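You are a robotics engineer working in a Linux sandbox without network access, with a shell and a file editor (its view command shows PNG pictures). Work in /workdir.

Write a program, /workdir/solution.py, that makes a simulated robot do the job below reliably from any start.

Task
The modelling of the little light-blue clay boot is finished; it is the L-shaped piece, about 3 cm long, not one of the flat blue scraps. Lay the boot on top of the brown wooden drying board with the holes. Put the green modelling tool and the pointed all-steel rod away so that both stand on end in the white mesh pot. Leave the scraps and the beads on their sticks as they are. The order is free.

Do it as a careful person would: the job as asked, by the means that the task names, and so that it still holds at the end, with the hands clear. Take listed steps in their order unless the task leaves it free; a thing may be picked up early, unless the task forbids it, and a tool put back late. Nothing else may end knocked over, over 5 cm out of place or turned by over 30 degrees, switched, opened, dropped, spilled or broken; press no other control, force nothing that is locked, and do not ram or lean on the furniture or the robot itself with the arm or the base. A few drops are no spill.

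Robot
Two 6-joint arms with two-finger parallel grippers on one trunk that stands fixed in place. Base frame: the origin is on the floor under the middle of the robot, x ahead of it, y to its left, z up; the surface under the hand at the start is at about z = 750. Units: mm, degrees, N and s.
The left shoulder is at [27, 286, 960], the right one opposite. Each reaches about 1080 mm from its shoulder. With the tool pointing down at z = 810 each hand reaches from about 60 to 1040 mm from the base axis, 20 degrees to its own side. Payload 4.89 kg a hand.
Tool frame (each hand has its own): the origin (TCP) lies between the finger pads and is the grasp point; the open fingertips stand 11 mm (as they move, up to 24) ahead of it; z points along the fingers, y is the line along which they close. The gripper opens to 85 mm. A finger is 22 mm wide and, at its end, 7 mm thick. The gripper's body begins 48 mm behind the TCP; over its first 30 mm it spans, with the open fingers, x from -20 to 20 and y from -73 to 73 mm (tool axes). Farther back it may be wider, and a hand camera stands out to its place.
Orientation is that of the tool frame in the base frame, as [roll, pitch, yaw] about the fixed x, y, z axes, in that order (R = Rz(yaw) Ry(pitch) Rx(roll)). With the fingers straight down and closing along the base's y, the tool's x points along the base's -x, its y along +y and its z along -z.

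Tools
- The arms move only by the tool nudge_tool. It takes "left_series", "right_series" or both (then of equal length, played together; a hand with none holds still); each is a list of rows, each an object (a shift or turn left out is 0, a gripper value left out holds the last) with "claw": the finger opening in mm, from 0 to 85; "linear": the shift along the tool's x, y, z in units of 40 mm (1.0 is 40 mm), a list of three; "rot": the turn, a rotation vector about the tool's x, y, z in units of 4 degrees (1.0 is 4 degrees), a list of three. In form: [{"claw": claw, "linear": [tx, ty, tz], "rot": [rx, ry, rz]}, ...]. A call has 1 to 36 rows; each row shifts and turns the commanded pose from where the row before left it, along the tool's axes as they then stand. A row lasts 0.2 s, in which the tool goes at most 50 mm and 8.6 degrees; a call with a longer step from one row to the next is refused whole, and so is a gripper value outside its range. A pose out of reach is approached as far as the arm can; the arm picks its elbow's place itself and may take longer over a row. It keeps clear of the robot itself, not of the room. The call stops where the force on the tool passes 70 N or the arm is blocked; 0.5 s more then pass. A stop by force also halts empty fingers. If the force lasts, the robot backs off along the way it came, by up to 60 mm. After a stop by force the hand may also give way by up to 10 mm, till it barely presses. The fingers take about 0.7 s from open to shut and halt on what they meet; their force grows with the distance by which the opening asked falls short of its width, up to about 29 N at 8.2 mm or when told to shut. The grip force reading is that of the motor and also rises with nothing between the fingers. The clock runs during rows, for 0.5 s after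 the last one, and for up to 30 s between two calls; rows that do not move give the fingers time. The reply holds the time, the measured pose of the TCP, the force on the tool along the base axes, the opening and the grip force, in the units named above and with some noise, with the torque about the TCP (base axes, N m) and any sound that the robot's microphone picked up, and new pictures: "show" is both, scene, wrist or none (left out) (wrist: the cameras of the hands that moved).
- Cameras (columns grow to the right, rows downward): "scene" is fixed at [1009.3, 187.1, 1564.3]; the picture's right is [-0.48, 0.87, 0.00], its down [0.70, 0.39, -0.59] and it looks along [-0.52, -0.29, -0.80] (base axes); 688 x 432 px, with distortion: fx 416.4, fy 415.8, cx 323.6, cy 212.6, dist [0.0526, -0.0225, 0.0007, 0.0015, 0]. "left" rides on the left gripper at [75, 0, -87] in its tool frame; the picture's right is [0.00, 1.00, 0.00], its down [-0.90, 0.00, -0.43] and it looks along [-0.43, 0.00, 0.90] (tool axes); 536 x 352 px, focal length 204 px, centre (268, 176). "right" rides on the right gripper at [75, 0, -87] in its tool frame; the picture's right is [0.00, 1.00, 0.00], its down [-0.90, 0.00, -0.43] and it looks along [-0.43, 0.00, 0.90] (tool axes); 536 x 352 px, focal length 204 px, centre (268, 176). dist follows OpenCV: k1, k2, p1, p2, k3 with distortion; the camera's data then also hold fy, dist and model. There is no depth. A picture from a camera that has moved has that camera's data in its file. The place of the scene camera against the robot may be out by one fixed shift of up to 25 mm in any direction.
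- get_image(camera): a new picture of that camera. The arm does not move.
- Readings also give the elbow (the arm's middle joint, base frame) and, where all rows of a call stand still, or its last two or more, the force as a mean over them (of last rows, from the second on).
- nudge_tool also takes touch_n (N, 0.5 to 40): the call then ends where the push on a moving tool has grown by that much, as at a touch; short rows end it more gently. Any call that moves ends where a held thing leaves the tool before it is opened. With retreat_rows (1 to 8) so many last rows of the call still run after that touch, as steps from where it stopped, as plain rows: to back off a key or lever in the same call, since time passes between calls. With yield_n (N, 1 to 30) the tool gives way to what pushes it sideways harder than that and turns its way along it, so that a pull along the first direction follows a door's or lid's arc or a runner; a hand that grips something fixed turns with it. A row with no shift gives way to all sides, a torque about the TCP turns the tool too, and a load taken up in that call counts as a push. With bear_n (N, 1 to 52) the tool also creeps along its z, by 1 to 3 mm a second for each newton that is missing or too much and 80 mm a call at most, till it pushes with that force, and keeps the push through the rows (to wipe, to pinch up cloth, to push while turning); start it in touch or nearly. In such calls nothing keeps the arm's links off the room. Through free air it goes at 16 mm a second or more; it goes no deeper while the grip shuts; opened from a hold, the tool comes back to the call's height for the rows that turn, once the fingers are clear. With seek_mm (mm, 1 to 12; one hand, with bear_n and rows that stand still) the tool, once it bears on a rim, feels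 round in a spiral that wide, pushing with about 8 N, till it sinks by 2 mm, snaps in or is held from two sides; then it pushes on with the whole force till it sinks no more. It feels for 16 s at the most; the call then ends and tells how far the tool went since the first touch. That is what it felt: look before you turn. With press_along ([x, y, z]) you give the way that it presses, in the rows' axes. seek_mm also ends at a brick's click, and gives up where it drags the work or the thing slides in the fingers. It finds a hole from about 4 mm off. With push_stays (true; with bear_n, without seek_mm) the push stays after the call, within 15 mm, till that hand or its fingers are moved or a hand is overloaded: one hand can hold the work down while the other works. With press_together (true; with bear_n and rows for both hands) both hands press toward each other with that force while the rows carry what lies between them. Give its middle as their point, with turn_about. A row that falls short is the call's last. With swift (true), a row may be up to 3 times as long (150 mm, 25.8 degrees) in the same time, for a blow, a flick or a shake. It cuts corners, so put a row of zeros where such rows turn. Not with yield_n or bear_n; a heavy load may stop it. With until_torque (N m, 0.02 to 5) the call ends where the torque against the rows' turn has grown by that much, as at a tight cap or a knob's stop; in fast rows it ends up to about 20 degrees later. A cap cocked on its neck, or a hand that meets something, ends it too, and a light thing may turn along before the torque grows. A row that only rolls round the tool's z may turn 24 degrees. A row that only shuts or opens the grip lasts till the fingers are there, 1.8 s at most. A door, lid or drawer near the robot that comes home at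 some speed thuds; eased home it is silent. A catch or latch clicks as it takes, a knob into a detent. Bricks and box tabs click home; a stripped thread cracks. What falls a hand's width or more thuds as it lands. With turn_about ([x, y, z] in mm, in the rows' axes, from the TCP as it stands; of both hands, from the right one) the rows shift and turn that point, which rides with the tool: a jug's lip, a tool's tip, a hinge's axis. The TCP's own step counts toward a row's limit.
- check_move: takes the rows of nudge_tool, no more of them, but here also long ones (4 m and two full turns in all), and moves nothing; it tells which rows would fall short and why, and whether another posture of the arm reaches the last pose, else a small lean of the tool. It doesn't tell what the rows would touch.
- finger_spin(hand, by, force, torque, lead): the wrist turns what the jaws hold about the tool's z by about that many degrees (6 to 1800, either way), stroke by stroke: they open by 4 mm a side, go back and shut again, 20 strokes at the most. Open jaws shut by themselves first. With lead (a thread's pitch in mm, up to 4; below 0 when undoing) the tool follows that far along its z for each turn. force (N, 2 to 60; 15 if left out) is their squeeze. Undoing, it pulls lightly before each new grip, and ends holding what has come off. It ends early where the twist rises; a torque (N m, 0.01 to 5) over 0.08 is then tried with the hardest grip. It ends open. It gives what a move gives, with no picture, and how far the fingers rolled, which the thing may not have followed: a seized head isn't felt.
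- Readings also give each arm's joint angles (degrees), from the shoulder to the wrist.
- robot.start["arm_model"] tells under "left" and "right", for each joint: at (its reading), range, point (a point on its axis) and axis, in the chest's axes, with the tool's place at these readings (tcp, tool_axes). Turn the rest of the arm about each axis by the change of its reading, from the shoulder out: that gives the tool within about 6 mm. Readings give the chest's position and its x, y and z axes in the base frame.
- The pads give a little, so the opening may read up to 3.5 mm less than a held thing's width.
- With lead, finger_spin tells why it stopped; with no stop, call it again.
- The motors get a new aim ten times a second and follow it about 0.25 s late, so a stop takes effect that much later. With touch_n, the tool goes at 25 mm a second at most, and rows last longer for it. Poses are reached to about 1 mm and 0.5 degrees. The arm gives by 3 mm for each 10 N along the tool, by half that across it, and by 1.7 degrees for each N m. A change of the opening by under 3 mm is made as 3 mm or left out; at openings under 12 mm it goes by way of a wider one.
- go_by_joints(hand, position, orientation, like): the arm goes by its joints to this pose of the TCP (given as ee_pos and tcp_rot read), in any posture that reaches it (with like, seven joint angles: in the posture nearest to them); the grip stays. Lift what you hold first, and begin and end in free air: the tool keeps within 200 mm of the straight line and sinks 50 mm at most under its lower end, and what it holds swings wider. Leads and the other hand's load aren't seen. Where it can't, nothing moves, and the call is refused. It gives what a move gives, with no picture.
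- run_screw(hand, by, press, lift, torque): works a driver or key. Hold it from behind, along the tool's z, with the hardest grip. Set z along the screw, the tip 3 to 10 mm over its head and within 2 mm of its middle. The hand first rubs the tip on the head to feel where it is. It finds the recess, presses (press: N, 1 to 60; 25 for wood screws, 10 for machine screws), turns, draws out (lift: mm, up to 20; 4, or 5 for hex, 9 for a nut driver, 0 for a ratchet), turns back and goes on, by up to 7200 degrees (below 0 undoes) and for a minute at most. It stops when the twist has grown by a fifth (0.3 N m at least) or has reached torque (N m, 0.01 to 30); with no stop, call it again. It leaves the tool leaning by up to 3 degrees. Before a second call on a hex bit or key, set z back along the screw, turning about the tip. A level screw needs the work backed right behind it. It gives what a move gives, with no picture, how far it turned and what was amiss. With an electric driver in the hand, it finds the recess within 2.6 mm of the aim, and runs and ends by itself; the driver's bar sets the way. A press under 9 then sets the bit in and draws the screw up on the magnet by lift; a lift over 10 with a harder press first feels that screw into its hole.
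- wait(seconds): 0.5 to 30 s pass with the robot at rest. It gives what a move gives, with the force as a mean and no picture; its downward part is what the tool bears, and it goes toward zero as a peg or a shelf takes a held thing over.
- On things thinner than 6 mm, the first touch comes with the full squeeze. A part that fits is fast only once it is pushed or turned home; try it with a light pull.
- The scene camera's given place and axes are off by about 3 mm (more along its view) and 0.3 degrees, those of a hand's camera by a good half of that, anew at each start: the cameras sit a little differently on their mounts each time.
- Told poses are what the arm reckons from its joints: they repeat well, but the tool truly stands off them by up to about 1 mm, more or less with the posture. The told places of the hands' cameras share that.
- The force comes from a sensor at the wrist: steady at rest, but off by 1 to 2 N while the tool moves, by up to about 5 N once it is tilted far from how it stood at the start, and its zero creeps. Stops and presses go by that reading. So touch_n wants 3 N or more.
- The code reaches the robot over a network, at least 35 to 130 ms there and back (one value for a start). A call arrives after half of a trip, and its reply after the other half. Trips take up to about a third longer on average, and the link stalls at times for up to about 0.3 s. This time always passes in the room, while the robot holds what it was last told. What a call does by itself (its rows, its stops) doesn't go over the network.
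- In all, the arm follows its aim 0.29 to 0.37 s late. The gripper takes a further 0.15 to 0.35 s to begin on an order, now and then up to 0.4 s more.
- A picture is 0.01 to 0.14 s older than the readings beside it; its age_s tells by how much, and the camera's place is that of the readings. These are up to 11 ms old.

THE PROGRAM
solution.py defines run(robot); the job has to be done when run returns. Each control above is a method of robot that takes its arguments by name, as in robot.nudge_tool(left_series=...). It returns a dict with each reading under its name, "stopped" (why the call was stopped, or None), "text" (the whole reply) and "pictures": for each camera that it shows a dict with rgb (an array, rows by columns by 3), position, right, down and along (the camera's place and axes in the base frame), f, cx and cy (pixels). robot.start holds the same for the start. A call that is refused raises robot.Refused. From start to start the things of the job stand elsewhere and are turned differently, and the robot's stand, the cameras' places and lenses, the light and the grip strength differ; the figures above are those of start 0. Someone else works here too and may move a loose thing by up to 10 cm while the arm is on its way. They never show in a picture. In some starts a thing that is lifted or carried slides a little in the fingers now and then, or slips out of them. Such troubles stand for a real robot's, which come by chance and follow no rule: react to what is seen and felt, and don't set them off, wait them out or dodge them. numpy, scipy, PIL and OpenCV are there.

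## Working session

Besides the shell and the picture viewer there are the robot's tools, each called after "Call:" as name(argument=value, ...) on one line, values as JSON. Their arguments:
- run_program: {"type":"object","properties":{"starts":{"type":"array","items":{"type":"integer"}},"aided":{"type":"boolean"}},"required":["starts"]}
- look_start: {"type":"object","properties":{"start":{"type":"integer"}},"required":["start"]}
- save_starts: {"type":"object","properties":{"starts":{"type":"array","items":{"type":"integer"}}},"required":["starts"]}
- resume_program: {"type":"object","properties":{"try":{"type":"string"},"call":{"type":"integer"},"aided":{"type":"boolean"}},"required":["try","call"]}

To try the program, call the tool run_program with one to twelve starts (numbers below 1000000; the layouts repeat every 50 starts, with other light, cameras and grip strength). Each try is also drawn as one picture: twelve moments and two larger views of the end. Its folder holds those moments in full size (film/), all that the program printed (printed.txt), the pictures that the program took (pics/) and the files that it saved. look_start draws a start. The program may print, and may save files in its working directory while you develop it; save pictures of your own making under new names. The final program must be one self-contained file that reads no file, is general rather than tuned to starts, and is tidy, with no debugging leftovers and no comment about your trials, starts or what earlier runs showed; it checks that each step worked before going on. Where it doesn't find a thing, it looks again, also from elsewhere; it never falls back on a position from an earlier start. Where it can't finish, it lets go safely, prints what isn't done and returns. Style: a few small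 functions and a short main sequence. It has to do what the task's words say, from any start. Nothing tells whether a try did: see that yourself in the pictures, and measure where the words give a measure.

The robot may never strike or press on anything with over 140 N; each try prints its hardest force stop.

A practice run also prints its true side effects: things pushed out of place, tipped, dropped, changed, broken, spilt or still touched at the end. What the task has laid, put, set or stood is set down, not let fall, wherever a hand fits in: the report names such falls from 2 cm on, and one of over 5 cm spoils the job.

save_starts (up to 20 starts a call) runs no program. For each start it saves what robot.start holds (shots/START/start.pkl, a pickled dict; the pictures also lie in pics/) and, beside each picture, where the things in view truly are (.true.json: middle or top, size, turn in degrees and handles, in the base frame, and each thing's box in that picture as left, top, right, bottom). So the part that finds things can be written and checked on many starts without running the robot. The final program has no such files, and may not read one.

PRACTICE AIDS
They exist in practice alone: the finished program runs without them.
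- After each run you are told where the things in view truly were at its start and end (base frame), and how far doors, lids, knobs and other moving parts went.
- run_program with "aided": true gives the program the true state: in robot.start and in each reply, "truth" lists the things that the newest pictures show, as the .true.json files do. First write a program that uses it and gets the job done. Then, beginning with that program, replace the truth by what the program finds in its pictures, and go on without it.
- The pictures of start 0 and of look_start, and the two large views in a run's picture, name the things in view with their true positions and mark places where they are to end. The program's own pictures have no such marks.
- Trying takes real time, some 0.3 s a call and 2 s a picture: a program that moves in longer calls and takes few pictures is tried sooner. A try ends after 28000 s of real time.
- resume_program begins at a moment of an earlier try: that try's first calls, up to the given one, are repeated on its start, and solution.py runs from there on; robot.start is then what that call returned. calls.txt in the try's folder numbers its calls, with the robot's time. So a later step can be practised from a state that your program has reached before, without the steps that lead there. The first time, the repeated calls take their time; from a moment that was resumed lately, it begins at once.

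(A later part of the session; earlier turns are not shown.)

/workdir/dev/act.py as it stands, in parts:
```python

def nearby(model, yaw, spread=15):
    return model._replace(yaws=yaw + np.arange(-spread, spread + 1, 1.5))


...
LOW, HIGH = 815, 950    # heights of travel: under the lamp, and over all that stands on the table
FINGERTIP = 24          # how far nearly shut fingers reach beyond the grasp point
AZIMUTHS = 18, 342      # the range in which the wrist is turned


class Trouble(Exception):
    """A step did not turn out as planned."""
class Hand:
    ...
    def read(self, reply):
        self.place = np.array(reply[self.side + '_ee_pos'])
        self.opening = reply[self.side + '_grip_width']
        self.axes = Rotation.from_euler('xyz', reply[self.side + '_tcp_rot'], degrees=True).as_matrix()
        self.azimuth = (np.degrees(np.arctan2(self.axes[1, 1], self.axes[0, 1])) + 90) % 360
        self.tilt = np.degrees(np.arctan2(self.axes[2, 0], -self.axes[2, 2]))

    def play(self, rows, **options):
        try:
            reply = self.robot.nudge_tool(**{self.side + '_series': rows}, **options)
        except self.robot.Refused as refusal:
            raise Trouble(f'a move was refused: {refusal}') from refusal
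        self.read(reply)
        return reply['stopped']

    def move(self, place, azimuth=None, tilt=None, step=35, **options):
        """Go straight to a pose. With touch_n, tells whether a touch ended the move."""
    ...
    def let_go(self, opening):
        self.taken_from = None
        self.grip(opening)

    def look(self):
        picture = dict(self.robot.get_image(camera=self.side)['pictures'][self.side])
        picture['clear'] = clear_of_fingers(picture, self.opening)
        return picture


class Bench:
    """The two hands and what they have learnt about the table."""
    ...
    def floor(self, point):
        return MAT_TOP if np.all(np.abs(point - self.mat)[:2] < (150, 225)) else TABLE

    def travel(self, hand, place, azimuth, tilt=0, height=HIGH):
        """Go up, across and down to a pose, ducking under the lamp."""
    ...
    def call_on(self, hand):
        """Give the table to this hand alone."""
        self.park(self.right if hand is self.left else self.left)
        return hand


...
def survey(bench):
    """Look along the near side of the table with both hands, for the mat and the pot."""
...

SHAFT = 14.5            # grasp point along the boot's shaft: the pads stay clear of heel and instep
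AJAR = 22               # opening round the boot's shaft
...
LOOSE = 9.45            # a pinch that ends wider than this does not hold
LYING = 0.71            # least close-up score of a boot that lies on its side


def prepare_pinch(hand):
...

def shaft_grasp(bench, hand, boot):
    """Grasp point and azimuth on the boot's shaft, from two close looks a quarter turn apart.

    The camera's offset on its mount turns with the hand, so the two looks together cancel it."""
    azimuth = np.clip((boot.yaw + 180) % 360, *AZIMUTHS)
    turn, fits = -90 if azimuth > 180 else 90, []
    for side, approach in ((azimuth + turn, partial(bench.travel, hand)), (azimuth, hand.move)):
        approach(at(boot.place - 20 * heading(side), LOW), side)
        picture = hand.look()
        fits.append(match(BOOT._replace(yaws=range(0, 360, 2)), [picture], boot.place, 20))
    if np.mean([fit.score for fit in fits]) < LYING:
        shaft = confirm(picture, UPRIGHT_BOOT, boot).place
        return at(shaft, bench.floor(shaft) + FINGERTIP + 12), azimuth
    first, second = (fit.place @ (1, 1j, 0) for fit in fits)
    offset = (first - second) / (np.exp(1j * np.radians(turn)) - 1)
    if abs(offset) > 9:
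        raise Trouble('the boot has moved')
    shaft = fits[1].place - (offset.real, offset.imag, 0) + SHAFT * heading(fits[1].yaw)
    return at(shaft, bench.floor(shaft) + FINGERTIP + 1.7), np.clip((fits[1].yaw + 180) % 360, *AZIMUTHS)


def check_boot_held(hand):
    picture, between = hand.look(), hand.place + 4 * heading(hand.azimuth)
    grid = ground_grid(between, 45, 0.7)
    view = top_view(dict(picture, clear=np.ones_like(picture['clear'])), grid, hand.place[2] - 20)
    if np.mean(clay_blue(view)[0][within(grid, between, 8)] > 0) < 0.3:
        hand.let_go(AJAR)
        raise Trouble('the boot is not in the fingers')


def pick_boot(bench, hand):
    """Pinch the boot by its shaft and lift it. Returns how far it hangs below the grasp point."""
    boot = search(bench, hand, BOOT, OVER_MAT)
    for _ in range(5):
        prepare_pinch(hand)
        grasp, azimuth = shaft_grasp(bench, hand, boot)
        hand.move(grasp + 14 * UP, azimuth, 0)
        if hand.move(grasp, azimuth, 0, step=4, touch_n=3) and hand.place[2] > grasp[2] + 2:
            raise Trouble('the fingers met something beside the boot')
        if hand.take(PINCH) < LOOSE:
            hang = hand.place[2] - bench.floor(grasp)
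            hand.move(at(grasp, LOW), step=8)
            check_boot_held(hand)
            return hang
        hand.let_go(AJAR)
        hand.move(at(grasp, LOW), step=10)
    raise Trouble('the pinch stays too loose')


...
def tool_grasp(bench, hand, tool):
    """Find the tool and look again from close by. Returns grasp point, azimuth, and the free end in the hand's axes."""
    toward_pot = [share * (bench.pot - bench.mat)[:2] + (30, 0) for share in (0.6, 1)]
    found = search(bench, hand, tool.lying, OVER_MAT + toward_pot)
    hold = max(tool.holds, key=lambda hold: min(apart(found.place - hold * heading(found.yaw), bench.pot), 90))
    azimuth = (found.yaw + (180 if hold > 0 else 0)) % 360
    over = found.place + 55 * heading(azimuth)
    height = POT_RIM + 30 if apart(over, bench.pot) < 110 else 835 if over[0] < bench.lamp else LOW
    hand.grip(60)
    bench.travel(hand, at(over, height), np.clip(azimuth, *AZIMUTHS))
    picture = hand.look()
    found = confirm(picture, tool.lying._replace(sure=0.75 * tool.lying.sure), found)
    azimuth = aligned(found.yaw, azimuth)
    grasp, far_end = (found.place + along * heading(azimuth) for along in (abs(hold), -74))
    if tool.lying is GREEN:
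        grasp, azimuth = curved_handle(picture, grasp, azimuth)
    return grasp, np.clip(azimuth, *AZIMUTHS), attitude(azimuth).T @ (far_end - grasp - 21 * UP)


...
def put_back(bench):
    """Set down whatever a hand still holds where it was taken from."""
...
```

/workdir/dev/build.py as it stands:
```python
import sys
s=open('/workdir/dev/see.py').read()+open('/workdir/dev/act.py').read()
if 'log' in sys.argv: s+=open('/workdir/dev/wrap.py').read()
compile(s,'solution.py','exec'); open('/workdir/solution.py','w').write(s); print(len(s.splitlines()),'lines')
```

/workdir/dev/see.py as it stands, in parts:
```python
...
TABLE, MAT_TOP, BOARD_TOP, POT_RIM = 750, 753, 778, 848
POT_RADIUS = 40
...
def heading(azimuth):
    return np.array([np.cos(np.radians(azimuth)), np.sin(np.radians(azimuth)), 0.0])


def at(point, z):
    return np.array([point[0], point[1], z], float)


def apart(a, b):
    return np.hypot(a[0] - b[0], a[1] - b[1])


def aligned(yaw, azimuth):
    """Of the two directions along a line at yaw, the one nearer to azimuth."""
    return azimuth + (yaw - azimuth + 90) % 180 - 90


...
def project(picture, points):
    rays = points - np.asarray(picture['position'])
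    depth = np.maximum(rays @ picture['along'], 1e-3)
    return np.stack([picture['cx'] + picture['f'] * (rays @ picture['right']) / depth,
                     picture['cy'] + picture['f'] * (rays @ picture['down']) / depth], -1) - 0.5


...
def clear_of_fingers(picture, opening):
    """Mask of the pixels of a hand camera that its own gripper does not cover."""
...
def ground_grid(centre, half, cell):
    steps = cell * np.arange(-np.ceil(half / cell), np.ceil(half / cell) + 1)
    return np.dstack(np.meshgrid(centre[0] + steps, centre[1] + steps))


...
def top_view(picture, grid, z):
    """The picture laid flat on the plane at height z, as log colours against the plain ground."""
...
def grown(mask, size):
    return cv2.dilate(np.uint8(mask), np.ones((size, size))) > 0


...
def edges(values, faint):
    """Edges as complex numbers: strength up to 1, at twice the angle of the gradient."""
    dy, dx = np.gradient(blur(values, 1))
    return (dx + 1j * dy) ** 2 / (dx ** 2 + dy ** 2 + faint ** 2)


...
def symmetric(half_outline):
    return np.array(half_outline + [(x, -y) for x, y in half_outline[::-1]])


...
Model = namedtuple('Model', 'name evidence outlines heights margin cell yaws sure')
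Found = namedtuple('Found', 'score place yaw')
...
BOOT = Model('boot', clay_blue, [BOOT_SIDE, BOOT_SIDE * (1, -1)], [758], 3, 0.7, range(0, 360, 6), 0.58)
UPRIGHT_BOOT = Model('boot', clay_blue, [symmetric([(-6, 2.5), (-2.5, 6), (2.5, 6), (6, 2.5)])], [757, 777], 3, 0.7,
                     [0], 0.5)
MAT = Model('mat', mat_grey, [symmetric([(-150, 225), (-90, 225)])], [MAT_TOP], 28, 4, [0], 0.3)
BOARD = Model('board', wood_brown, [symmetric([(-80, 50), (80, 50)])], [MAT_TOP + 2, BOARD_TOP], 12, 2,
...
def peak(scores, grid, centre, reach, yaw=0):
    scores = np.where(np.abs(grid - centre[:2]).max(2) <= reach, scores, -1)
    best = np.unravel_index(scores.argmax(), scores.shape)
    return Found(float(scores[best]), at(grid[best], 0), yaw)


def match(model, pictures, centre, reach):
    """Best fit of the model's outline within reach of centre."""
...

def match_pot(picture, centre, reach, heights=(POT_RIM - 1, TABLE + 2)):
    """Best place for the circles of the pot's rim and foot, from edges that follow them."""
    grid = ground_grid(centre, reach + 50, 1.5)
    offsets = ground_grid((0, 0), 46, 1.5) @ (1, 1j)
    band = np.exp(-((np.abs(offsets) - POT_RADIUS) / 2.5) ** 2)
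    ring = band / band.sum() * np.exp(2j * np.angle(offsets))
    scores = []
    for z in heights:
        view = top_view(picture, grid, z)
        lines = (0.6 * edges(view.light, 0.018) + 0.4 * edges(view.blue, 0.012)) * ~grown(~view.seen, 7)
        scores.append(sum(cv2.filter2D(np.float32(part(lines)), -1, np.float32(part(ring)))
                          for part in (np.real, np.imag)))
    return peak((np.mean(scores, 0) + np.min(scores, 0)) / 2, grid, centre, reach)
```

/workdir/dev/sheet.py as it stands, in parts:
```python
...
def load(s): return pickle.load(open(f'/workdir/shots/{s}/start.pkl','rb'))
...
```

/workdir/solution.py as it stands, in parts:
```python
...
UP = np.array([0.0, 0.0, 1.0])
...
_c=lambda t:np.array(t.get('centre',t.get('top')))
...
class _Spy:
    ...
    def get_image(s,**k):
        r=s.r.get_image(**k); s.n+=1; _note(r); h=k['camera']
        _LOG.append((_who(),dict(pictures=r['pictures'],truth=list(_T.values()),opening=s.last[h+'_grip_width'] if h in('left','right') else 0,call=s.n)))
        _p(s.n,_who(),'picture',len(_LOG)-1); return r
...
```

```bash
cd /workdir && for f in runs/034*/exp.txt; do echo $f; cut -c1-260 $f; done
```

```text
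runs/034_start11/exp.txt
14.5 w 8.8 g 0.1 1.5s al 15.2 lat 4.8 az 214 p5 ok pic 7 z 758.0
14.5 w 8.8 g 0.2 1.4s al 16.6 lat 4.6 az 244 p11 ok pic 13 z 758.0
14.5 w 8.8 g 0.4 1.5s al 15.1 lat 4.6 az 166 p17 ok pic 19 z 758.0
15.5 w 10.3 g 0.1 1.4s al 17.2 lat 3.8 az 240 p23 | w 10.3 g 0.0 1.5s al 16.5 lat 4.8 az 240 p26 | w 8.8 g 0.1 1.4s al 16.8 lat 3.8 az 244 p29 ok pic 31 z 758.0
15.5 w 10.3 g 0.0 1.5s al 17.1 lat 4.4 az 272 p35 | w 10.3 g 0.1 1.4s al 17.0 lat 4.4 az 274 p38 | w 8.8 g 0.2 1.5s al 16.3 lat 5.2 az 262 p41 ok pic 43 z 758.0
15.5 w 8.8 g 0.0 1.4s al 16.6 lat 5.4 az 200 p47 ok pic 49 z 758.0
16.5 w 9.2 g 0.0 1.5s al 19.6 lat 4.3 az 202 p53 TROUBLE the boot is not in the fingers pic 54
16.5 w 8.8 g 0.2 1.5s al 17.8 lat 5.1 az 200 p58 ok pic 60 z 758.0
16.5 w 8.8 g 0.1 1.4s al 17.2 lat 4.7 az 136 p64 ok pic 66 z 758.0
17.5 w 8.8 g 0.1 1.5s al 19.5 lat 5.9 az 160 p70 TROUBLE the boot is not in the fingers pic 71
17.5 w 8.8 g 0.0 1.5s al 18.3 lat 5.4 az 152 p75 TROUBLE the boot is not in the fingers pic 76
17.5 w 8.8 g 0.0 1.5s al -5.0 lat 5.1 az 66 p81 TROUBLE the boot is not in the fingers pic 82
19 w 8.8 g 0.0 1.4s al -5.9 lat 4.6 az 54 p87 TROUBLE the boot is not in the fingers pic 88
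19 w 8.4 g 0.0 1.5s al -5.9 lat 3.6 az 42 p93 TROUBLE the boot is not in the fingers pic 94
runs/034_start15/exp.txt
14.5 w 8.9 g 0.3 1.4s al 16.4 lat 5.8 az 212 p5 ok pic 7 z 758.0
14.5 w 8.9 g 0.1 1.4s al 16.4 lat 4.9 az 202 p11 ok pic 13 z 758.0
14.5 w 9.1 g 0.1 1.6s al 16.5 lat 4.6 az 194 p17 ok pic 19 z 758.0
15.5 w 8.9 g 0.2 1.2s al 17.1 lat 5.5 az 128 p23 ok pic 25 z 758.0
15.5 w 10.3 g 0.0 1.4s al 16.7 lat 5.6 az 112 p29 | w 9.1 g 0.0 1.4s al 16.6 lat 5.4 az 112 p32 ok pic 34 z 758.0
15.5 w 8.9 g 0.2 1.4s al 15.8 lat 5.6 az 104 p38 ok pic 40 z 758.0
16.5 w 9.1 g 0.1 1.4s al 18.0 lat 5.5 az 118 p44 TROUBLE the boot is not in the fingers pic 45
16.5 w 9.1 g 0.0 1.6s al 6.0 lat -4.2 az 234 p49 TROUBLE the boot is not in the fingers pic 50
16.5 w 8.9 g 0.1 1.4s al 5.4 lat -5.4 az 234 p54 TROUBLE the boot is not in the fingers pic 55
17.5 w 9.1 g 0.0 1.4s al 5.8 lat -3.9 az 228 p59 TROUBLE the boot is not in the fingers pic 60
17.5 w 10.1 g 0.1 1.2s al 5.7 lat -4.2 az 228 p64 | w 9.1 g 0.1 1.4s al 6.6 lat -4.8 az 228 p67 TROUBLE the boot is not in the fingers pic 68
17.5 w 8.9 g 0.1 1.2s al 6.2 lat -4.8 az 228 p72 TROUBLE the boot is not in the fingers pic 73
19 w 8.9 g 0.0 1.4s al 6.3 lat -4.3 az 228 p77 TROUBLE the boot is not in the fingers pic 78
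19 w 10.3 g 0.1 1.4s al 5.7 lat -5.6 az 228 p82 | w 9.1 g 0.1 1.5s al 7.3 lat -4.6 az 228 p85 TROUBLE the boot is not in the fingers pic 86
runs/034_start22/exp.txt
14.5 w 8.8 g 0.3 1.4s al 13.6 lat 3.9 az 212 p5 ok pic 7 z 758.0
14.5 w 8.8 g 0.0 1.4s al 15.4 lat 3.6 az 222 p11 ok pic 13 z 758.0
14.5 w 9.2 g 0.1 1.4s al 14.5 lat 6.2 az 264 p17 ok pic 19 z 758.0
15.5 w 10.4 g 0.1 1.6s al 16.5 lat 5.5 az 300 p23 | w 8.8 g 0.2 1.5s al 16.1 lat 4.9 az 290 p26 ok pic 28 z 758.0
15.5  TROUBLE the arm does not reach pic 31
15.5  TROUBLE the arm does not reach pic 34
16.5  TROUBLE the arm does not reach pic 37
16.5  TROUBLE the arm does not reach pic 40
16.5  TROUBLE the arm does not reach pic 43
17.5  TROUBLE the arm does not reach pic 46
17.5  TROUBLE the arm does not reach pic 49
17.5  TROUBLE the arm does not reach pic 52
19  TROUBLE the arm does not reach pic 55
19  TROUBLE the arm does not reach pic 58
runs/034_start46833/exp.txt
14.5 w 10.5 g 0.0 1.5s al 15.9 lat 4.9 az 214 p5 | w 9.3 g 0.2 1.5s al 15.1 lat 5.2 az 214 p8 ok pic 10 z 758.0
14.5 w 8.7 g 0.9 1.5s al 16.6 lat 4.2 az 222 p14 ok pic 16 z 758.0
14.5 w 8.7 g 0.2 1.5s al 15.6 lat 5.1 az 246 p20 ok pic 22 z 758.0
15.5 w 10.5 g 0.1 1.5s al 17.4 lat 5.3 az 240 p26 | w 8.7 g 0.2 1.5s al 16.2 lat 3.9 az 244 p29 ok pic 31 z 758.0
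15.5 w 9.3 g 0.1 1.5s al 17.3 lat 5.4 az 228 p35 ok pic 37 z 758.0
15.5 w 8.7 g 0.1 1.5s al 17.1 lat 5.3 az 160 p41 ok pic 43 z 758.0
16.5 w 9.3 g 0.3 1.6s al 16.7 lat 6.2 az 234 p47 ok pic 49 z 758.0
16.5 w 10.5 g 0.0 1.5s al 17.1 lat 4.6 az 184 p53 | w 9.3 g 0.0 1.5s al 18.1 lat 3.8 az 184 p56 ok pic 58 z 758.0
16.5 w 8.7 g 0.4 1.5s al 17.8 lat 5.1 az 236 p62 ok pic 64 z 758.0
17.5 w 8.7 g 0.1 1.5s al 17.9 lat 4.0 az 260 p68 TROUBLE the boot is not in the fingers pic 70
17.5 w 10.5 g 0.0 1.5s al 18.8 lat 5.1 az 210 p74 | w 8.7 g 0.5 1.5s al 18.3 lat 4.3 az 214 p77 ok pic 79 z 758.0
17.5 w 8.7 g 0.4 1.5s al 17.9 lat 4.4 az 280 p83 ok pic 85 z 758.0
19 w 9.3 g 0.1 1.5s al 20.4 lat 5.7 az 262 p89 TROUBLE the boot is not in the fingers pic 90
19 w 8.7 g 0.1 1.5s al 20.5 lat 4.0 az 252 p94 TROUBLE the boot is not in the fingers pic 95
runs/034_start6/exp.txt
14.5 w 9.3 g 0.1 1.4s al 15.1 lat 5.6 az 214 p5 ok pic 7 z 758.0
14.5 w 8.7 g 0.4 1.4s al 16.1 lat 4.4 az 140 p11 ok pic 13 z 758.0
14.5 w 10.5 g 0.1 1.6s al 15.9 lat 4.5 az 66 p17 | w 10.5 g 0.0 1.4s al 16.2 lat 5.3 az 56 p20 | w 9.3 g 0.0 1.3s al 17.0 lat 4.5 az 50 p23 ok pic 25 z 758.0
15.5 w 9.3 g 0.1 1.3s al 16.8 lat 5.0 az 34 p29 ok pic 31 z 758.0
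15.5 w 10.5 g 0.1 1.3s al 16.4 lat 4.2 az 98 p35 | w 9.3 g 0.1 1.4s al 16.5 lat 4.1 az 98 p38 ok pic 40 z 758.0
15.5 w 8.7 g 0.3 1.4s al 16.5 lat 4.2 az 60 p44 ok pic 46 z 758.0
16.5 w 9.3 g 0.1 1.3s al 16.9 lat 4.3 az 28 p50 ok pic 52 z 758.0
16.5 w 8.7 g 0.0 1.3s al 18.4 lat 3.8 az 28 p56 ok pic 58 z 758.0
16.5 w 9.3 g 0.0 1.3s al 18.6 lat 3.9 az 34 p62 ok pic 64 z 758.0
17.5 w 9.3 g 0.1 1.3s al 18.6 lat 3.1 az 80 p68 TROUBLE the boot is not in the fingers pic 69
17.5 w 8.7 g 0.2 1.4s al 18.4 lat 3.8 az 76 p73 ok pic 75 z 758.0
17.5 w 8.7 g 0.0 1.3s al 18.6 lat 3.3 az 66 p79 ok pic 81 z 758.0
19 w 10.5 g 0.1 1.3s al -11.7 lat -0.3 az 132 p86 | w 9.3 g 0.1 1.4s al -11.6 lat -2.0 az 132 p89 TROUBLE the boot is not in the fingers pic 91
19 w 8.7 g 0.1 1.4s al -11.1 lat -0.4 az 132 p96 TROUBLE the boot is not in the fingers pic 98
```

```bash
cd /workdir && cat > /tmp/p.py <<'E'
import pickle,sys,cv2,numpy as np
rows=[]
for spec in sys.argv[1:]:
    run,idx=spec.split(':'); L=pickle.load(open(f'/workdir/runs/{run}/log.pkl','rb')); tiles=[]
    for i in map(int,idx.split(',')):
        who,d=L[i]; p=list(d['pictures'].values())[0]; im=p['rgb'][:,:,::-1]
        t=cv2.resize(np.ascontiguousarray(im[135:235,218:318]),None,fx=2.6,fy=2.6,interpolation=cv2.INTER_CUBIC); cv2.putText(t,f'{run[-5:]} {i} {who.split("/")[-1][:7]}',(5,18),0,0.55,(0,255,255),2); tiles.append(t)
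    while len(tiles)<6: tiles.append(np.zeros_like(tiles[0]))
    rows.append(np.hstack(tiles))
cv2.imwrite('/workdir/dev/m.png',np.vstack(rows))
E
python /tmp/p.py 034_start15:44,45,47,48,49,50 034_start11:75,76,79,80,81,82 034_start6:81,84,85,86,90,91; grep -E "MATCH" runs/034_start15/trace.txt | sed -n 34,42p | cut -c1-120;  grep -B3 "does not reach" runs/034_start22/trace.txt | head -5 | cut -c1-170
```

```text
   MATCH search boot 0.62 [579.  199.5] 48 err [ 7.  -0.5] true_yaw None z 758.0
   MATCH shaft_grasp boot 0.68 [579.  203.7] 200 err [7.  3.7] true_yaw None z 758.0
   MATCH shaft_grasp boot 0.64 [578.3 198.8] 170 err [ 6.3 -1.2] true_yaw None z 758.0
   MATCH confirm boot 0.65 [579.  201.6] 58.5 err [7.  1.6] true_yaw None z 758.0
   MATCH search boot 0.62 [579.  199.5] 48 err [ 7.  -0.5] true_yaw None z 758.0
   MATCH shaft_grasp boot 0.66 [579.  203.7] 200 err [7.  3.7] true_yaw None z 758.0
   MATCH shaft_grasp boot 0.64 [578.3 198.8] 170 err [ 6.3 -1.2] true_yaw None z 758.0
   MATCH confirm boot 0.65 [579.  201.6] 58.5 err [7.  1.6] true_yaw None z 758.0
   MATCH shaft_grasp boot 0.66 [578.3 203.7] 200 err [6.3 3.7] true_yaw None z 758.0
149 pick_boot/shaft_grasp picture 31
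   MATCH shaft_grasp boot 0.84 [705.8 -24.3] 156 err [-1.2 -5.3] true_yaw None z 758.0
150 pick_boot l t 246.9 n1  [687.6 -12.4 812.3] [180.  -0. -29.] F [0.1, -0.3, -0.1] w 22.4 g 0.0  
  TROUBLE ('the arm does not reach',)
--
```

View /workdir/dev/m.png

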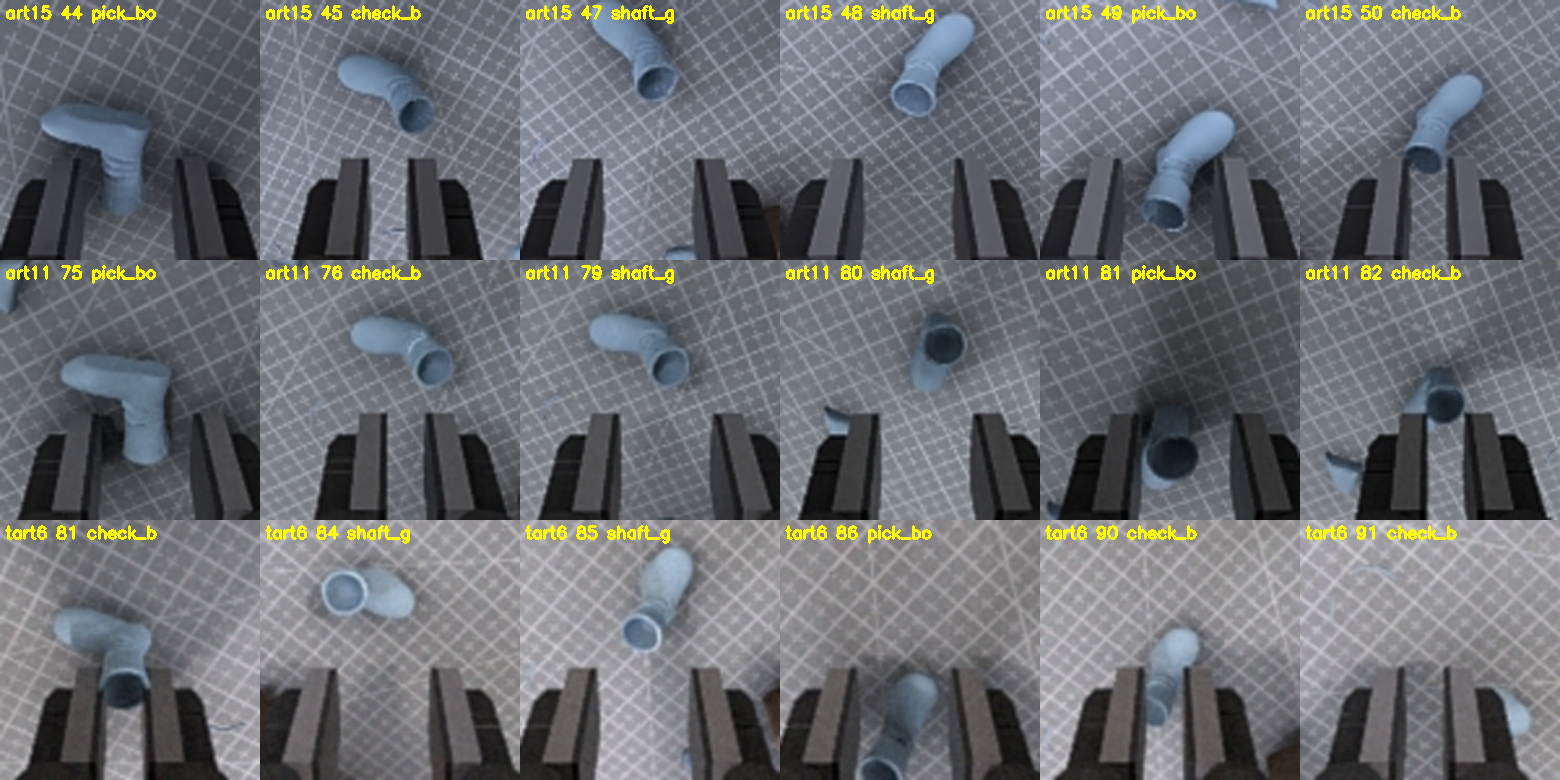

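```bash
cd /workdir && cat > /tmp/t.py <<'E'
import pickle,sys,glob,numpy as np
exec(open('/workdir/dev/see.py').read())
FOOT = Model('boot', clay_blue, [symmetric([(-6, 3), (-2, 5.5), (14, 5.5), (20, 2.5)])], [758], 3, 0.7, range(0, 360, 6), 0.3)
np.set_printoptions(precision=1,suppress=True)
for run in ['034_start15','034_start11','034_start6','020_start29','034_start46833']:
    L=pickle.load(open(f'/workdir/runs/{run}/log.pkl','rb')); i=0; n=0
    while i<len(L)-1:
        if L[i][0].endswith('shaft_grasp') and L[i+1][0].endswith('shaft_grasp'):
            P=[]
            for _,d in L[i:i+2]:
                p=dict(list(d['pictures'].values())[0]); p['clear']=clear_of_fingers(p,d['opening']); P.append(p)
            t=[t for t in d['truth'] if 'boot' in t['name']]
            if t and (i>43 and run!='034_start46833' or run=='020_start29' or i>90) and n<6:
                c=np.array(t[0]['centre']); ly=[match(BOOT,[p],c,20) for p in P]; ls=np.mean([f.score for f in ly])
                if ls<0.76:
                    n+=1
                    up=[match(UPRIGHT_BOOT,[p],c,20) for p in P]
                    az=[np.degrees(np.arctan2(p['right'][1],p['right'][0])) for p in P]; turn=(az[0]-az[1]+180)%360-180
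                    off=(up[0].place-up[1].place)@(1,1j,0)/(np.exp(1j*np.radians(turn))-1); s=up[1].place-(off.real,off.imag,0)
                    f=match(FOOT,P,s,3); e=(c-s)[:2]
                    print(run,i,f'ly {ls:.2f} up {up[0].score:.2f} {up[1].score:.2f} off {abs(off):.1f} d2 {np.hypot(*(c-up[1].place)[:2]):.1f} d {np.hypot(*e):.1f} dir {np.degrees(np.arctan2(e[1],e[0]))%360:.0f} foot {f.score:.2f} {f.yaw} df {np.hypot(*(c-f.place)[:2]):.1f} z {c[2]}')
            i+=2
        else: i+=1
E
python /tmp/t.py; python - <<'E'
import pickle,glob
s=pickle.load(open(sorted(glob.glob('/workdir/shots/*/start.pkl'))[0],'rb'))
for side in ('left','right'):
    m=s['arm_model'][side]
    print(side,[(j['range'],j['point']) for j in (m['joints'] if 'joints' in m else m) if isinstance(j,dict)][::3])
E
```

```text
034_start15 47 ly 0.65 up 0.60 0.60 off 0.5 d2 6.6 d 7.1 dir 200 foot 0.69 192 df 5.5 z 758.0
034_start15 52 ly 0.65 up 0.59 0.59 off 0.7 d2 7.1 d 7.3 dir 197 foot 0.68 192 df 5.1 z 758.0
034_start15 57 ly 0.65 up 0.58 0.61 off 0.5 d2 7.1 d 7.6 dir 193 foot 0.69 186 df 5.3 z 758.0
034_start15 62 ly 0.65 up 0.56 0.60 off 1.0 d2 7.1 d 8.0 dir 195 foot 0.70 186 df 5.8 z 758.0
034_start15 65 ly 0.65 up 0.56 0.61 off 0.7 d2 7.1 d 7.3 dir 197 foot 0.69 186 df 5.8 z 758.0
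034_start15 70 ly 0.65 up 0.57 0.59 off 0.7 d2 7.8 d 8.0 dir 195 foot 0.70 186 df 5.8 z 758.0
034_start11 79 ly 0.68 up 0.52 0.63 off 5.2 d2 6.6 d 6.0 dir 260 foot 0.40 234 df 8.9 z 758.0
034_start11 85 ly 0.68 up 0.53 0.59 off 5.0 d2 6.6 d 5.8 dir 245 foot 0.37 216 df 8.5 z 758.0
034_start11 91 ly 0.67 up 0.52 0.63 off 5.0 d2 6.3 d 5.5 dir 235 foot 0.38 210 df 8.5 z 758.0
034_start6 84 ly 0.62 up 0.36 0.51 off 10.8 d2 10.4 d 3.4 dir 225 foot 0.46 126 df 0.5 z 758.0
034_start6 87 ly 0.62 up 0.33 0.52 off 6.5 d2 10.9 d 4.6 dir 303 foot 0.55 294 df 7.4 z 758.0
034_start6 94 ly 0.62 up 0.34 0.51 off 10.5 d2 10.4 d 3.0 dir 234 foot 0.46 126 df 1.1 z 758.0
left []
right []
```

```bash
cd /workdir && cat > /tmp/t.py <<'E'
import pickle,sys,glob,numpy as np
exec(open('/workdir/dev/see.py').read())
SOLE=symmetric([(-6, 3), (-2, 5.5), (14, 6), (20, 2.5)])
def silhouette(picture,near,yaw):
    """outline of an upright boot as the camera sees it on plane 757"""
    cam=np.array(picture['position']); lean=(near-cam)[:2]*(779-757)/(cam[2]-779)
    R=np.array([heading(yaw)[:2],heading(yaw+90)[:2]])
    m=np.zeros((200,200),np.uint8); cv2.fillPoly(m,[np.int32(SOLE@R*2+100)],1); cv2.line(m,(100,100),tuple(np.int32(lean*2+100)),1,24)
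    return (cv2.findContours(m,0,1)[0][0][:,0]-100)/2
np.set_printoptions(precision=1,suppress=True)
tiles=[]
for run,idx in [('034_start15',[47]),('034_start11',[79,91]),('034_start6',[84,87]),('020_start29',None)]:
    L=pickle.load(open(f'/workdir/runs/{run}/log.pkl','rb'))
    if idx is None: idx=[i for i in range(len(L)-1) if L[i][0].endswith('shaft_grasp') and L[i+1][0].endswith('shaft_grasp')][-1:]
    for i in idx:
        for _,d in L[i:i+2]:
            p=dict(list(d['pictures'].values())[0]); p['clear']=clear_of_fingers(p,d['opening'])
            c=np.array([t for t in d['truth'] if 'boot' in t['name']][0]['centre'])
            f,o=max(((match(BOOT._replace(outlines=[o],yaws=[0],heights=[757]),[p],c,20)._replace(yaw=y),o) for y in range(0,360,15) for o in [silhouette(p,c,y)]),key=lambda a:a[0].score)
            ly=match(BOOT,[p],c,20); e=(c-f.place)[:2]
            print(run,i,f'sil {f.score:.2f} yaw {f.yaw} lying {ly.score:.2f} centre at along {e@heading(f.yaw)[:2]:.1f} lat {e@heading(f.yaw+90)[:2]:.1f}')
            im=cv2.resize(p['rgb'][:,:,::-1].copy(),None,fx=3,fy=3,interpolation=cv2.INTER_CUBIC); q=(project(p,np.c_[o+f.place[:2],np.full(len(o),757)])+.5)*3
            cv2.polylines(im,[np.int32(q)],True,(0,255,255)); x,y=np.int32(q.mean(0)); tiles.append(im[y-110:y+110,x-110:x+110])
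cv2.imwrite('/workdir/dev/m.png',np.vstack([np.hstack(tiles[:6]),np.hstack(tiles[6:12])]))
E
python /tmp/t.py; python - <<'E'
import pickle,glob
s=pickle.load(open(sorted(glob.glob('/workdir/shots/*/start.pkl'))[0],'rb'))
print(str(s['arm_model']['left'])[:900])
E
```

```text
034_start15 47 sil 0.71 yaw 195 lying 0.66 centre at along 8.2 lat 0.7
034_start15 47 sil 0.73 yaw 195 lying 0.65 centre at along 8.3 lat 1.4
034_start11 79 sil 0.65 yaw 240 lying 0.76 centre at along 10.2 lat 1.9
034_start11 79 sil 0.76 yaw 225 lying 0.61 centre at along 8.4 lat -3.5
034_start11 91 sil 0.65 yaw 210 lying 0.73 centre at along 9.9 lat 3.2
034_start11 91 sil 0.77 yaw 210 lying 0.61 centre at along 8.0 lat -3.0
034_start6 84 sil 0.66 yaw 105 lying 0.66 centre at along 7.3 lat -2.7
034_start6 84 sil 0.67 yaw 90 lying 0.59 centre at along 4.9 lat -4.9
034_start6 87 sil 0.63 yaw 330 lying 0.65 centre at along 6.7 lat 3.9
034_start6 87 sil 0.67 yaw 90 lying 0.59 centre at along 4.9 lat -5.6
020_start29 24 sil 0.66 yaw 15 lying 0.79 centre at along -2.9 lat -2.8
020_start29 24 sil 0.68 yaw 270 lying 0.82 centre at along 8.4 lat 0.0
{'at': [13.81, 14.47, 0.0, 95.25, 109.66, 89.98, 13.79], 'range': [[-170.0, 170.0], [-95.0, 112.0], [0.0, 0.0], [2.0, 164.0], [-66.0, 273.0], [-170.0, 170.0], [-175.0, 175.0]], 'point': [[60.0, 420.0, 0.0], [27.1, 286.0, 0.0], [27.1, 286.0, 0.0], [161.5, 387.9, 411.5], [519.8, 299.8, 279.2], [489.5, 176.5, 279.2], [586.5, 152.6, 179.1]], 'axis': [[0.0, 0.0, -1.0], [0.2386, 0.9711, 0.0], [0.0, 0.0, 0.0], [0.2386, 0.9711, 0.0], [-0.2386, -0.9711, 0.0], [0.9711, -0.2386, -0.0012], [0.0012, 0.0, 1.0]], 'slides': [False, False, False, False, False, False, False], 'tcp': [586.3, 152.6, 37.1], 'tool_axes': [[-1.0, 0.0003, 0.0012], [0.0003, 1.0, 0.0], [-0.0012, 0.0, -1.0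]]}
```

View /workdir/dev/m.png

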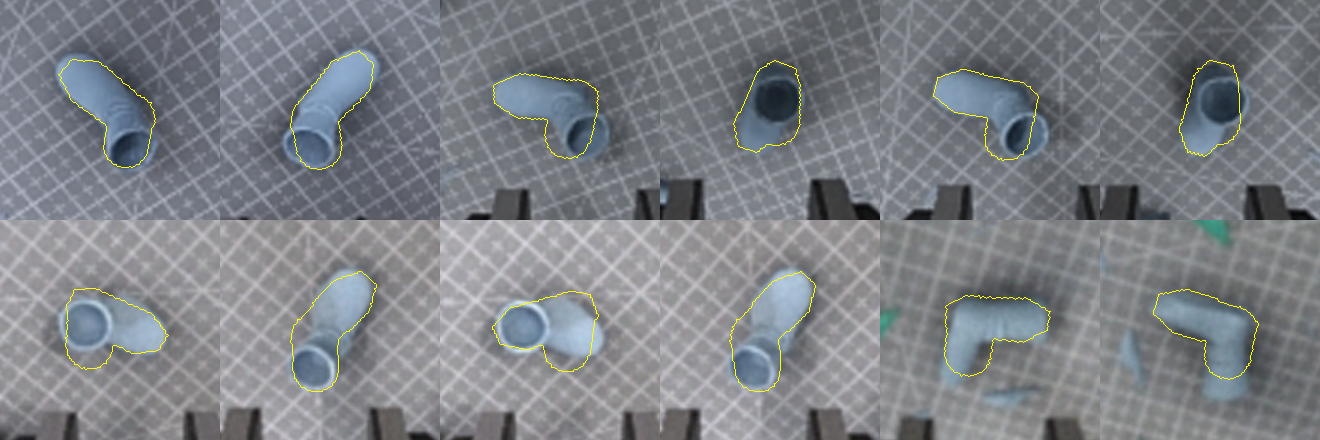

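```bash
cd /workdir && cat > /tmp/t.py <<'E'
import pickle,sys,glob,numpy as np
exec(open('/workdir/dev/see.py').read())
def match_ring(picture, centre, reach, radius, heights, cell):
    grid = ground_grid(centre, reach + 1.25*radius, cell)
    offsets = ground_grid((0, 0), radius+4*cell, cell) @ (1, 1j)
    band = np.exp(-((np.abs(offsets) - radius) / (1.67*cell)) ** 2)
    ring = band / band.sum() * np.exp(2j * np.angle(offsets))
    scores = []
    for z in heights:
        view = top_view(picture, grid, z)
        lines = (0.6 * edges(view.light, 0.018) + 0.4 * edges(view.blue, 0.012)) * ~grown(~view.seen, 7)
        scores.append(sum(cv2.filter2D(np.float32(part(lines)), -1, np.float32(part(ring))) for part in (np.real, np.imag)))
    return peak((np.mean(scores, 0) + np.min(scores, 0)) / 2, grid, centre, reach)
SOLE = Model('boot', clay_blue, [symmetric([(-6, 3), (-2, 5.5), (18, 6), (24, 2.5)])], [758], 3, 0.7, range(0, 360, 10), 0.3)
np.set_printoptions(precision=1,suppress=True)
for run,idx in [('034_start15',[41-5,47,52]),('034_start11',[73,79,85,91]),('034_start6',[77,84,87,94]),('020_start29',None),('034_start46833',[3,92])]:
    L=pickle.load(open(f'/workdir/runs/{run}/log.pkl','rb'))
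    if idx is None: idx=[i for i in range(len(L)-1) if L[i][0].endswith('shaft_grasp') and L[i+1][0].endswith('shaft_grasp')]
    for i in idx:
        P=[]
        for _,d in L[i:i+2]:
            p=dict(list(d['pictures'].values())[0]); p['clear']=clear_of_fingers(p,d['opening']); P.append(p)
        c=np.array([t for t in d['truth'] if 'boot' in t['name']][0]['centre'])
        ls=np.mean([match(BOOT,[p],c,20).score for p in P]); s=f'{run[4:]} {i} ly {ls:.2f}'
        for z in (779,782):
            R=[match_ring(p,c,22,5.3,[z],0.5) for p in P]; s+=f' | {R[0].score:.2f} {R[1].score:.2f} {(R[0].place-c)[:2]} {(R[1].place-c)[:2]}'
        f=match(SOLE,P,(R[0].place+R[1].place)/2,3); e=c-(R[0].place+R[1].place)/2
        print(s,f'toe {f.yaw} ({np.degrees(np.arctan2(e[1],e[0]))%360:.0f})')
E
python /tmp/t.py
```

```text
start15 36 ly 0.82 | 0.42 0.34 [  0.5 -12. ] [ 6. -4.] | 0.39 0.31 [ -0.5 -12. ] [ 6.  -2.5] toe 150 (111)
start15 47 ly 0.65 | 0.48 0.58 [8.5 3. ] [9.  1.5] | 0.46 0.55 [7.5 3.5] [8.  0.5] toe 190 (194)
start15 52 ly 0.65 | 0.51 0.60 [8.5 2.5] [9. 1.] | 0.48 0.58 [7.5 3.5] [8. 0.] toe 190 (193)
start11 73 ly 0.82 | 0.41 0.41 [ 5. -6.] [7.5 6.5] | 0.39 0.39 [ 4.5 -6.5] [6.  7.5] toe 200 (185)
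start11 79 ly 0.68 | 0.58 0.74 [ 4. 12.] [9.  8.5] | 0.55 0.70 [ 3.  12.5] [9.5 9.5] toe 240 (240)
start11 85 ly 0.68 | 0.56 0.72 [ 6.5 11.5] [11.  6.] | 0.53 0.68 [ 5.5 12. ] [11.5  7.5] toe 210 (229)
start11 91 ly 0.67 | 0.64 0.70 [ 8. 10.] [11.5  4.5] | 0.61 0.68 [ 7. 11.] [12.5  5.5] toe 200 (220)
start6 77 ly 0.80 | 0.32 0.37 [-12.   -9.5] [ 0. -3.] | 0.30 0.36 [-13.   -8.5] [ 0.5 -2. ] toe 100 (40)
start6 84 ly 0.62 | 0.75 0.60 [ -4. -11.] [-6. -4.] | 0.73 0.56 [ -5. -12.] [-6.5 -3. ] toe 100 (53)
start6 87 ly 0.62 | 0.74 0.62 [ -4.5 -11.5] [-6.5 -4. ] | 0.72 0.59 [ -5.5 -12. ] [-7.5 -2.5] toe 100 (48)
start6 94 ly 0.62 | 0.75 0.59 [ -4.5 -11. ] [-6.5 -4.5] | 0.72 0.56 [ -5.5 -11.5] [-7.5 -3.5] toe 100 (49)
start29 3 ly 0.81 | 0.39 0.44 [ 6.5 17.5] [ 2.  10.5] | 0.38 0.41 [ 5.5 18.5] [1.  9.5] toe 270 (257)
start29 6 ly 0.81 | 0.40 0.50 [ 6.5 17.5] [ 1.5 10. ] | 0.38 0.49 [ 6.  18.5] [0.5 9.5] toe 270 (257)
start29 9 ly 0.81 | 0.37 0.43 [ 8.5 16.5] [ 4. 10.] | 0.35 0.41 [ 7.5 17.5] [2.5 9. ] toe 270 (249)
start29 12 ly 0.81 | 0.39 0.46 [10. 16.] [4.5 8.5] | 0.37 0.43 [ 9. 17.] [3.5 8. ] toe 260 (243)
start29 15 ly 0.81 | 0.39 0.41 [ 9.5 15.5] [5. 8.] | 0.38 0.40 [ 9.  16.5] [3.5 7. ] toe 260 (242)
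start29 18 ly 0.80 | 0.34 0.40 [10.  15.5] [4.  8.5] | 0.32 0.38 [ 9.  16.5] [2.5 8. ] toe 260 (245)
start29 24 ly 0.81 | 0.34 0.40 [10.5 15. ] [5.  8.5] | 0.33 0.38 [10. 16.] [3.5 7.5] toe 260 (240)
start46833 3 ly 0.80 | 0.34 0.38 [ 1.5 16. ] [2.  4.5] | 0.32 0.37 [ 1.  16.5] [1. 4.] toe 280 (264)
start46833 92 ly 0.83 | 0.38 0.40 [-9.5 13. ] [-0.5  5. ] | 0.36 0.37 [-10.5  12.5] [-1.   3.5] toe 320 (306)
```

```bash
cd /workdir; grep -h "MATCH shaft_grasp" runs/019*/trace.txt runs/02[0-26]*/trace.txt runs/017*/trace.txt | awk '{print $4}' | paste - - | awk '{printf "%.2f\n",($1+$2)/2}' | sort | uniq -c | tr '\n' ' '; python - <<'E'
s=open('/workdir/dev/see.py').read()
old=s[s.index("UPRIGHT_BOOT = Model("):s.index("MAT = Model(")]
s=s.replace(old,"""SOLE = Model('boot', clay_blue, [symmetric([(-6, 3), (-2, 5.5), (18, 6), (24, 2.5)])], [758], 3, 0.7,
             range(0, 360, 10), 0)
""")
old=s[s.index("def match_pot("):s.index("    ring = band")]
s=s.replace(old,'''def match_circles(picture, centre, reach, radius, heights, cell):
    """Best place for level circles at these heights, from edges that follow them."""
    grid = ground_grid(centre, reach + 1.25 * radius, cell)
    offsets = ground_grid((0, 0), radius + 4 * cell, cell) @ (1, 1j)
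    band = np.exp(-(0.6 * (np.abs(offsets) - radius) / cell) ** 2)
''')
s=s.replace('''def nearby(''','''def match_pot(picture, centre, reach):
    """The pot, by its rim and its foot."""
    return match_circles(picture, centre, reach, POT_RADIUS, (POT_RIM - 1, TABLE + 2), 1.5)


def match_mouth(picture, centre, reach):
    """The round opening of a boot that stands on its sole."""
    return match_circles(picture, centre, reach, 5.3, [MAT_TOP + 26], 0.5)


def nearby(''')
open('/workdir/dev/see.py','w').write(s)

s=open('/workdir/dev/act.py').read()
def rep(a,b):
    global s
    assert s.count(a)==1,(a,s.count(a)); s=s.replace(a,b)
rep("SHAFT = 14.5 ","SHAFT = 14.3 ")
rep("AZIMUTHS = 18, 342      # the range in which the wrist is turned\n","WRIST = 162             # how far the wrist is turned to either side\n")
rep("""        self.azimuth = (np.degrees(np.arctan2(self.axes[1, 1], self.axes[0, 1])) + 90) % 360
""","""        self.azimuth = self.wrist_allows(np.degrees(np.arctan2(self.axes[1, 1], self.axes[0, 1])) + 90, self.place, 180)
""")
rep("""    def play(self""",'''    def wrist_allows(self, azimuth, place, limit=WRIST):
        """The nearest to this azimuth that the wrist can be turned to when the hand is at place."""
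        middle = 180 + np.degrees(np.arctan2(place[1] - SHOULDER[1] * self.outward, place[0] - SHOULDER[0]))
        return middle + np.clip((azimuth - middle + 180) % 360 - 180, -limit, limit)

    def play(self''')
rep("WRIST = 162 ","SHOULDER = 27, 286      # x and y of the left one\nWRIST = 162 ")
old=s[s.index("def shaft_grasp("):s.index("def check_boot_held")]
rep(old,'''def steadied(fits, turn):
    """One fit out of those in two pictures between which the hand has turned.

    The camera's offset on its mount turns with the hand, so the two together cancel it."""
    first, second = fits
    offset = (first.place - second.place) @ (1, 1j, 0) / (np.exp(1j * np.radians(turn)) - 1)
    score = (first.score + second.score) / 2 if abs(offset) < 9 else 0
    return Found(score, second.place - (offset.real, offset.imag, 0), second.yaw)


def shaft_grasp(bench, hand, boot):
    """Grasp point and azimuth that pinch the shaft from front to back, from two close looks a quarter turn apart."""
    azimuth = hand.wrist_allows(boot.yaw + 180, boot.place)
    turn, pictures = -90 if azimuth > 180 else 90, []
    for side, approach in ((azimuth + turn, partial(bench.travel, hand)), (azimuth, hand.move)):
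        approach(at(boot.place - 20 * heading(side), LOW), side)
        pictures.append(hand.look())
    lying = steadied([match(BOOT._replace(yaws=range(0, 360, 2)), [one], boot.place, 20) for one in pictures], turn)
    if lying.score >= LYING:
        shaft = lying.place + SHAFT * heading(lying.yaw)
        return at(shaft, bench.floor(shaft) + FINGERTIP + 1.7), hand.wrist_allows(lying.yaw + 180, shaft)
    mouth = steadied([match_mouth(one, boot.place, 22) for one in pictures], turn)
    if mouth.score < STANDING:
        raise Trouble('the boot is no longer where it was seen')
    toe = match(SOLE, pictures, mouth.place, 3).yaw
    return at(mouth.place, bench.floor(mouth.place) + FINGERTIP + 12), aligned(toe + 90, 180)


''')
rep("LYING = 0.71            # least close-up score of a boot that lies on its side\n","LYING = 0.71            # least close-up score of a boot that lies on its side\nSTANDING = 0.47         # least score of the opening of one that stands on its sole\n")
rep("    azimuth = (found.yaw + (180 if hold > 0 else 0)) % 360\n","    azimuth = found.yaw + (180 if hold > 0 else 0)\n")
rep("np.clip(azimuth, *AZIMUTHS))\n","hand.wrist_allows(azimuth, over))\n")
rep("return grasp, np.clip(azimuth, *AZIMUTHS), ","return grasp, hand.wrist_allows(azimuth, grasp), ")
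open('/workdir/dev/act.py','w').write(s)
E
python dev/build.py; grep -n "AZIMUTHS\|UPRIGHT" solution.py; awk 'length>120' solution.py
```

```text
      1 0.28       1 0.59       2 0.60       2 0.61       1 0.77       4 0.78       4 0.79      14 0.80      18 0.81      29 0.82      23 0.83       8 0.84       1 0.85 676 lines
```

```bash
cd /workdir; python - <<'E'
s=open('/workdir/dev/act.py').read()
def rep(a,b):
    global s
    assert s.count(a)==1,(a,s.count(a)); s=s.replace(a,b)
rep("WRIST = 162 ","WRIST = 165 ")
rep("hand.move(grasp + 14 * UP, azimuth, 0)","hand.move(at(grasp, LOW), azimuth, 0)")
open('/workdir/dev/act.py','w').write(s)
E
cat > dev/exp5.py <<'E'

def _exp(robot):
    global SHAFT
    out=open('exp.txt','w'); rng=np.random.default_rng(int(robot.start['left_ee_pos'][0]*10))
    bench=Bench(robot); survey(bench); hand=bench.call_on(bench.left)
    take=Hand.take; rec=[]
    def spy(self,o):
        e=self.place-_c(_T['creased clay boot']); az=self.azimuth-180; robot.get_image(camera='left'); t=robot.last['t']; w=take(self,o)
        rec.append(f'w {w} {robot.last["t"]-t:.1f}s al {e@heading(az):.1f} lat {e@heading(az+90):.1f} z {self.place[2]:.0f} az {self.azimuth:.0f} p{len(_LOG)-1}'); return w
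    Hand.take=spy
    for i,(SHAFT,az) in enumerate([(14.3,325),(14.3,345),(14.3,200)]+[(17.7,None)]*9):
        rec.clear()
        try:
            hang=pick_boot(bench,hand)
            spot=bench.mat+(-25+rng.uniform(-12,12),80+rng.uniform(-12,12),0)
            az=hand.wrist_allows(az or hand.azimuth+rng.uniform(-90,90),spot)
            bench.travel(hand,at(spot,MAT_TOP+hang+12),az,height=LOW); check_boot_held(hand); p=len(_LOG)-1
            hand.move(at(spot,MAT_TOP+hang+0.3),step=3,touch_n=3); hand.let_go(AJAR)
            hand.move(at(hand.place,LOW+15),step=10)
            print(SHAFT,' | '.join(rec),'ok pic',p,file=out,flush=True)
        except Trouble as t:
            print(SHAFT,' | '.join(rec),'TROUBLE',t,'pic',len(_LOG)-1,file=out,flush=True); put_back(bench)
_run=_exp
E
python dev/build.py log && cat dev/exp5.py >> solution.py
```

```text
720 lines
```

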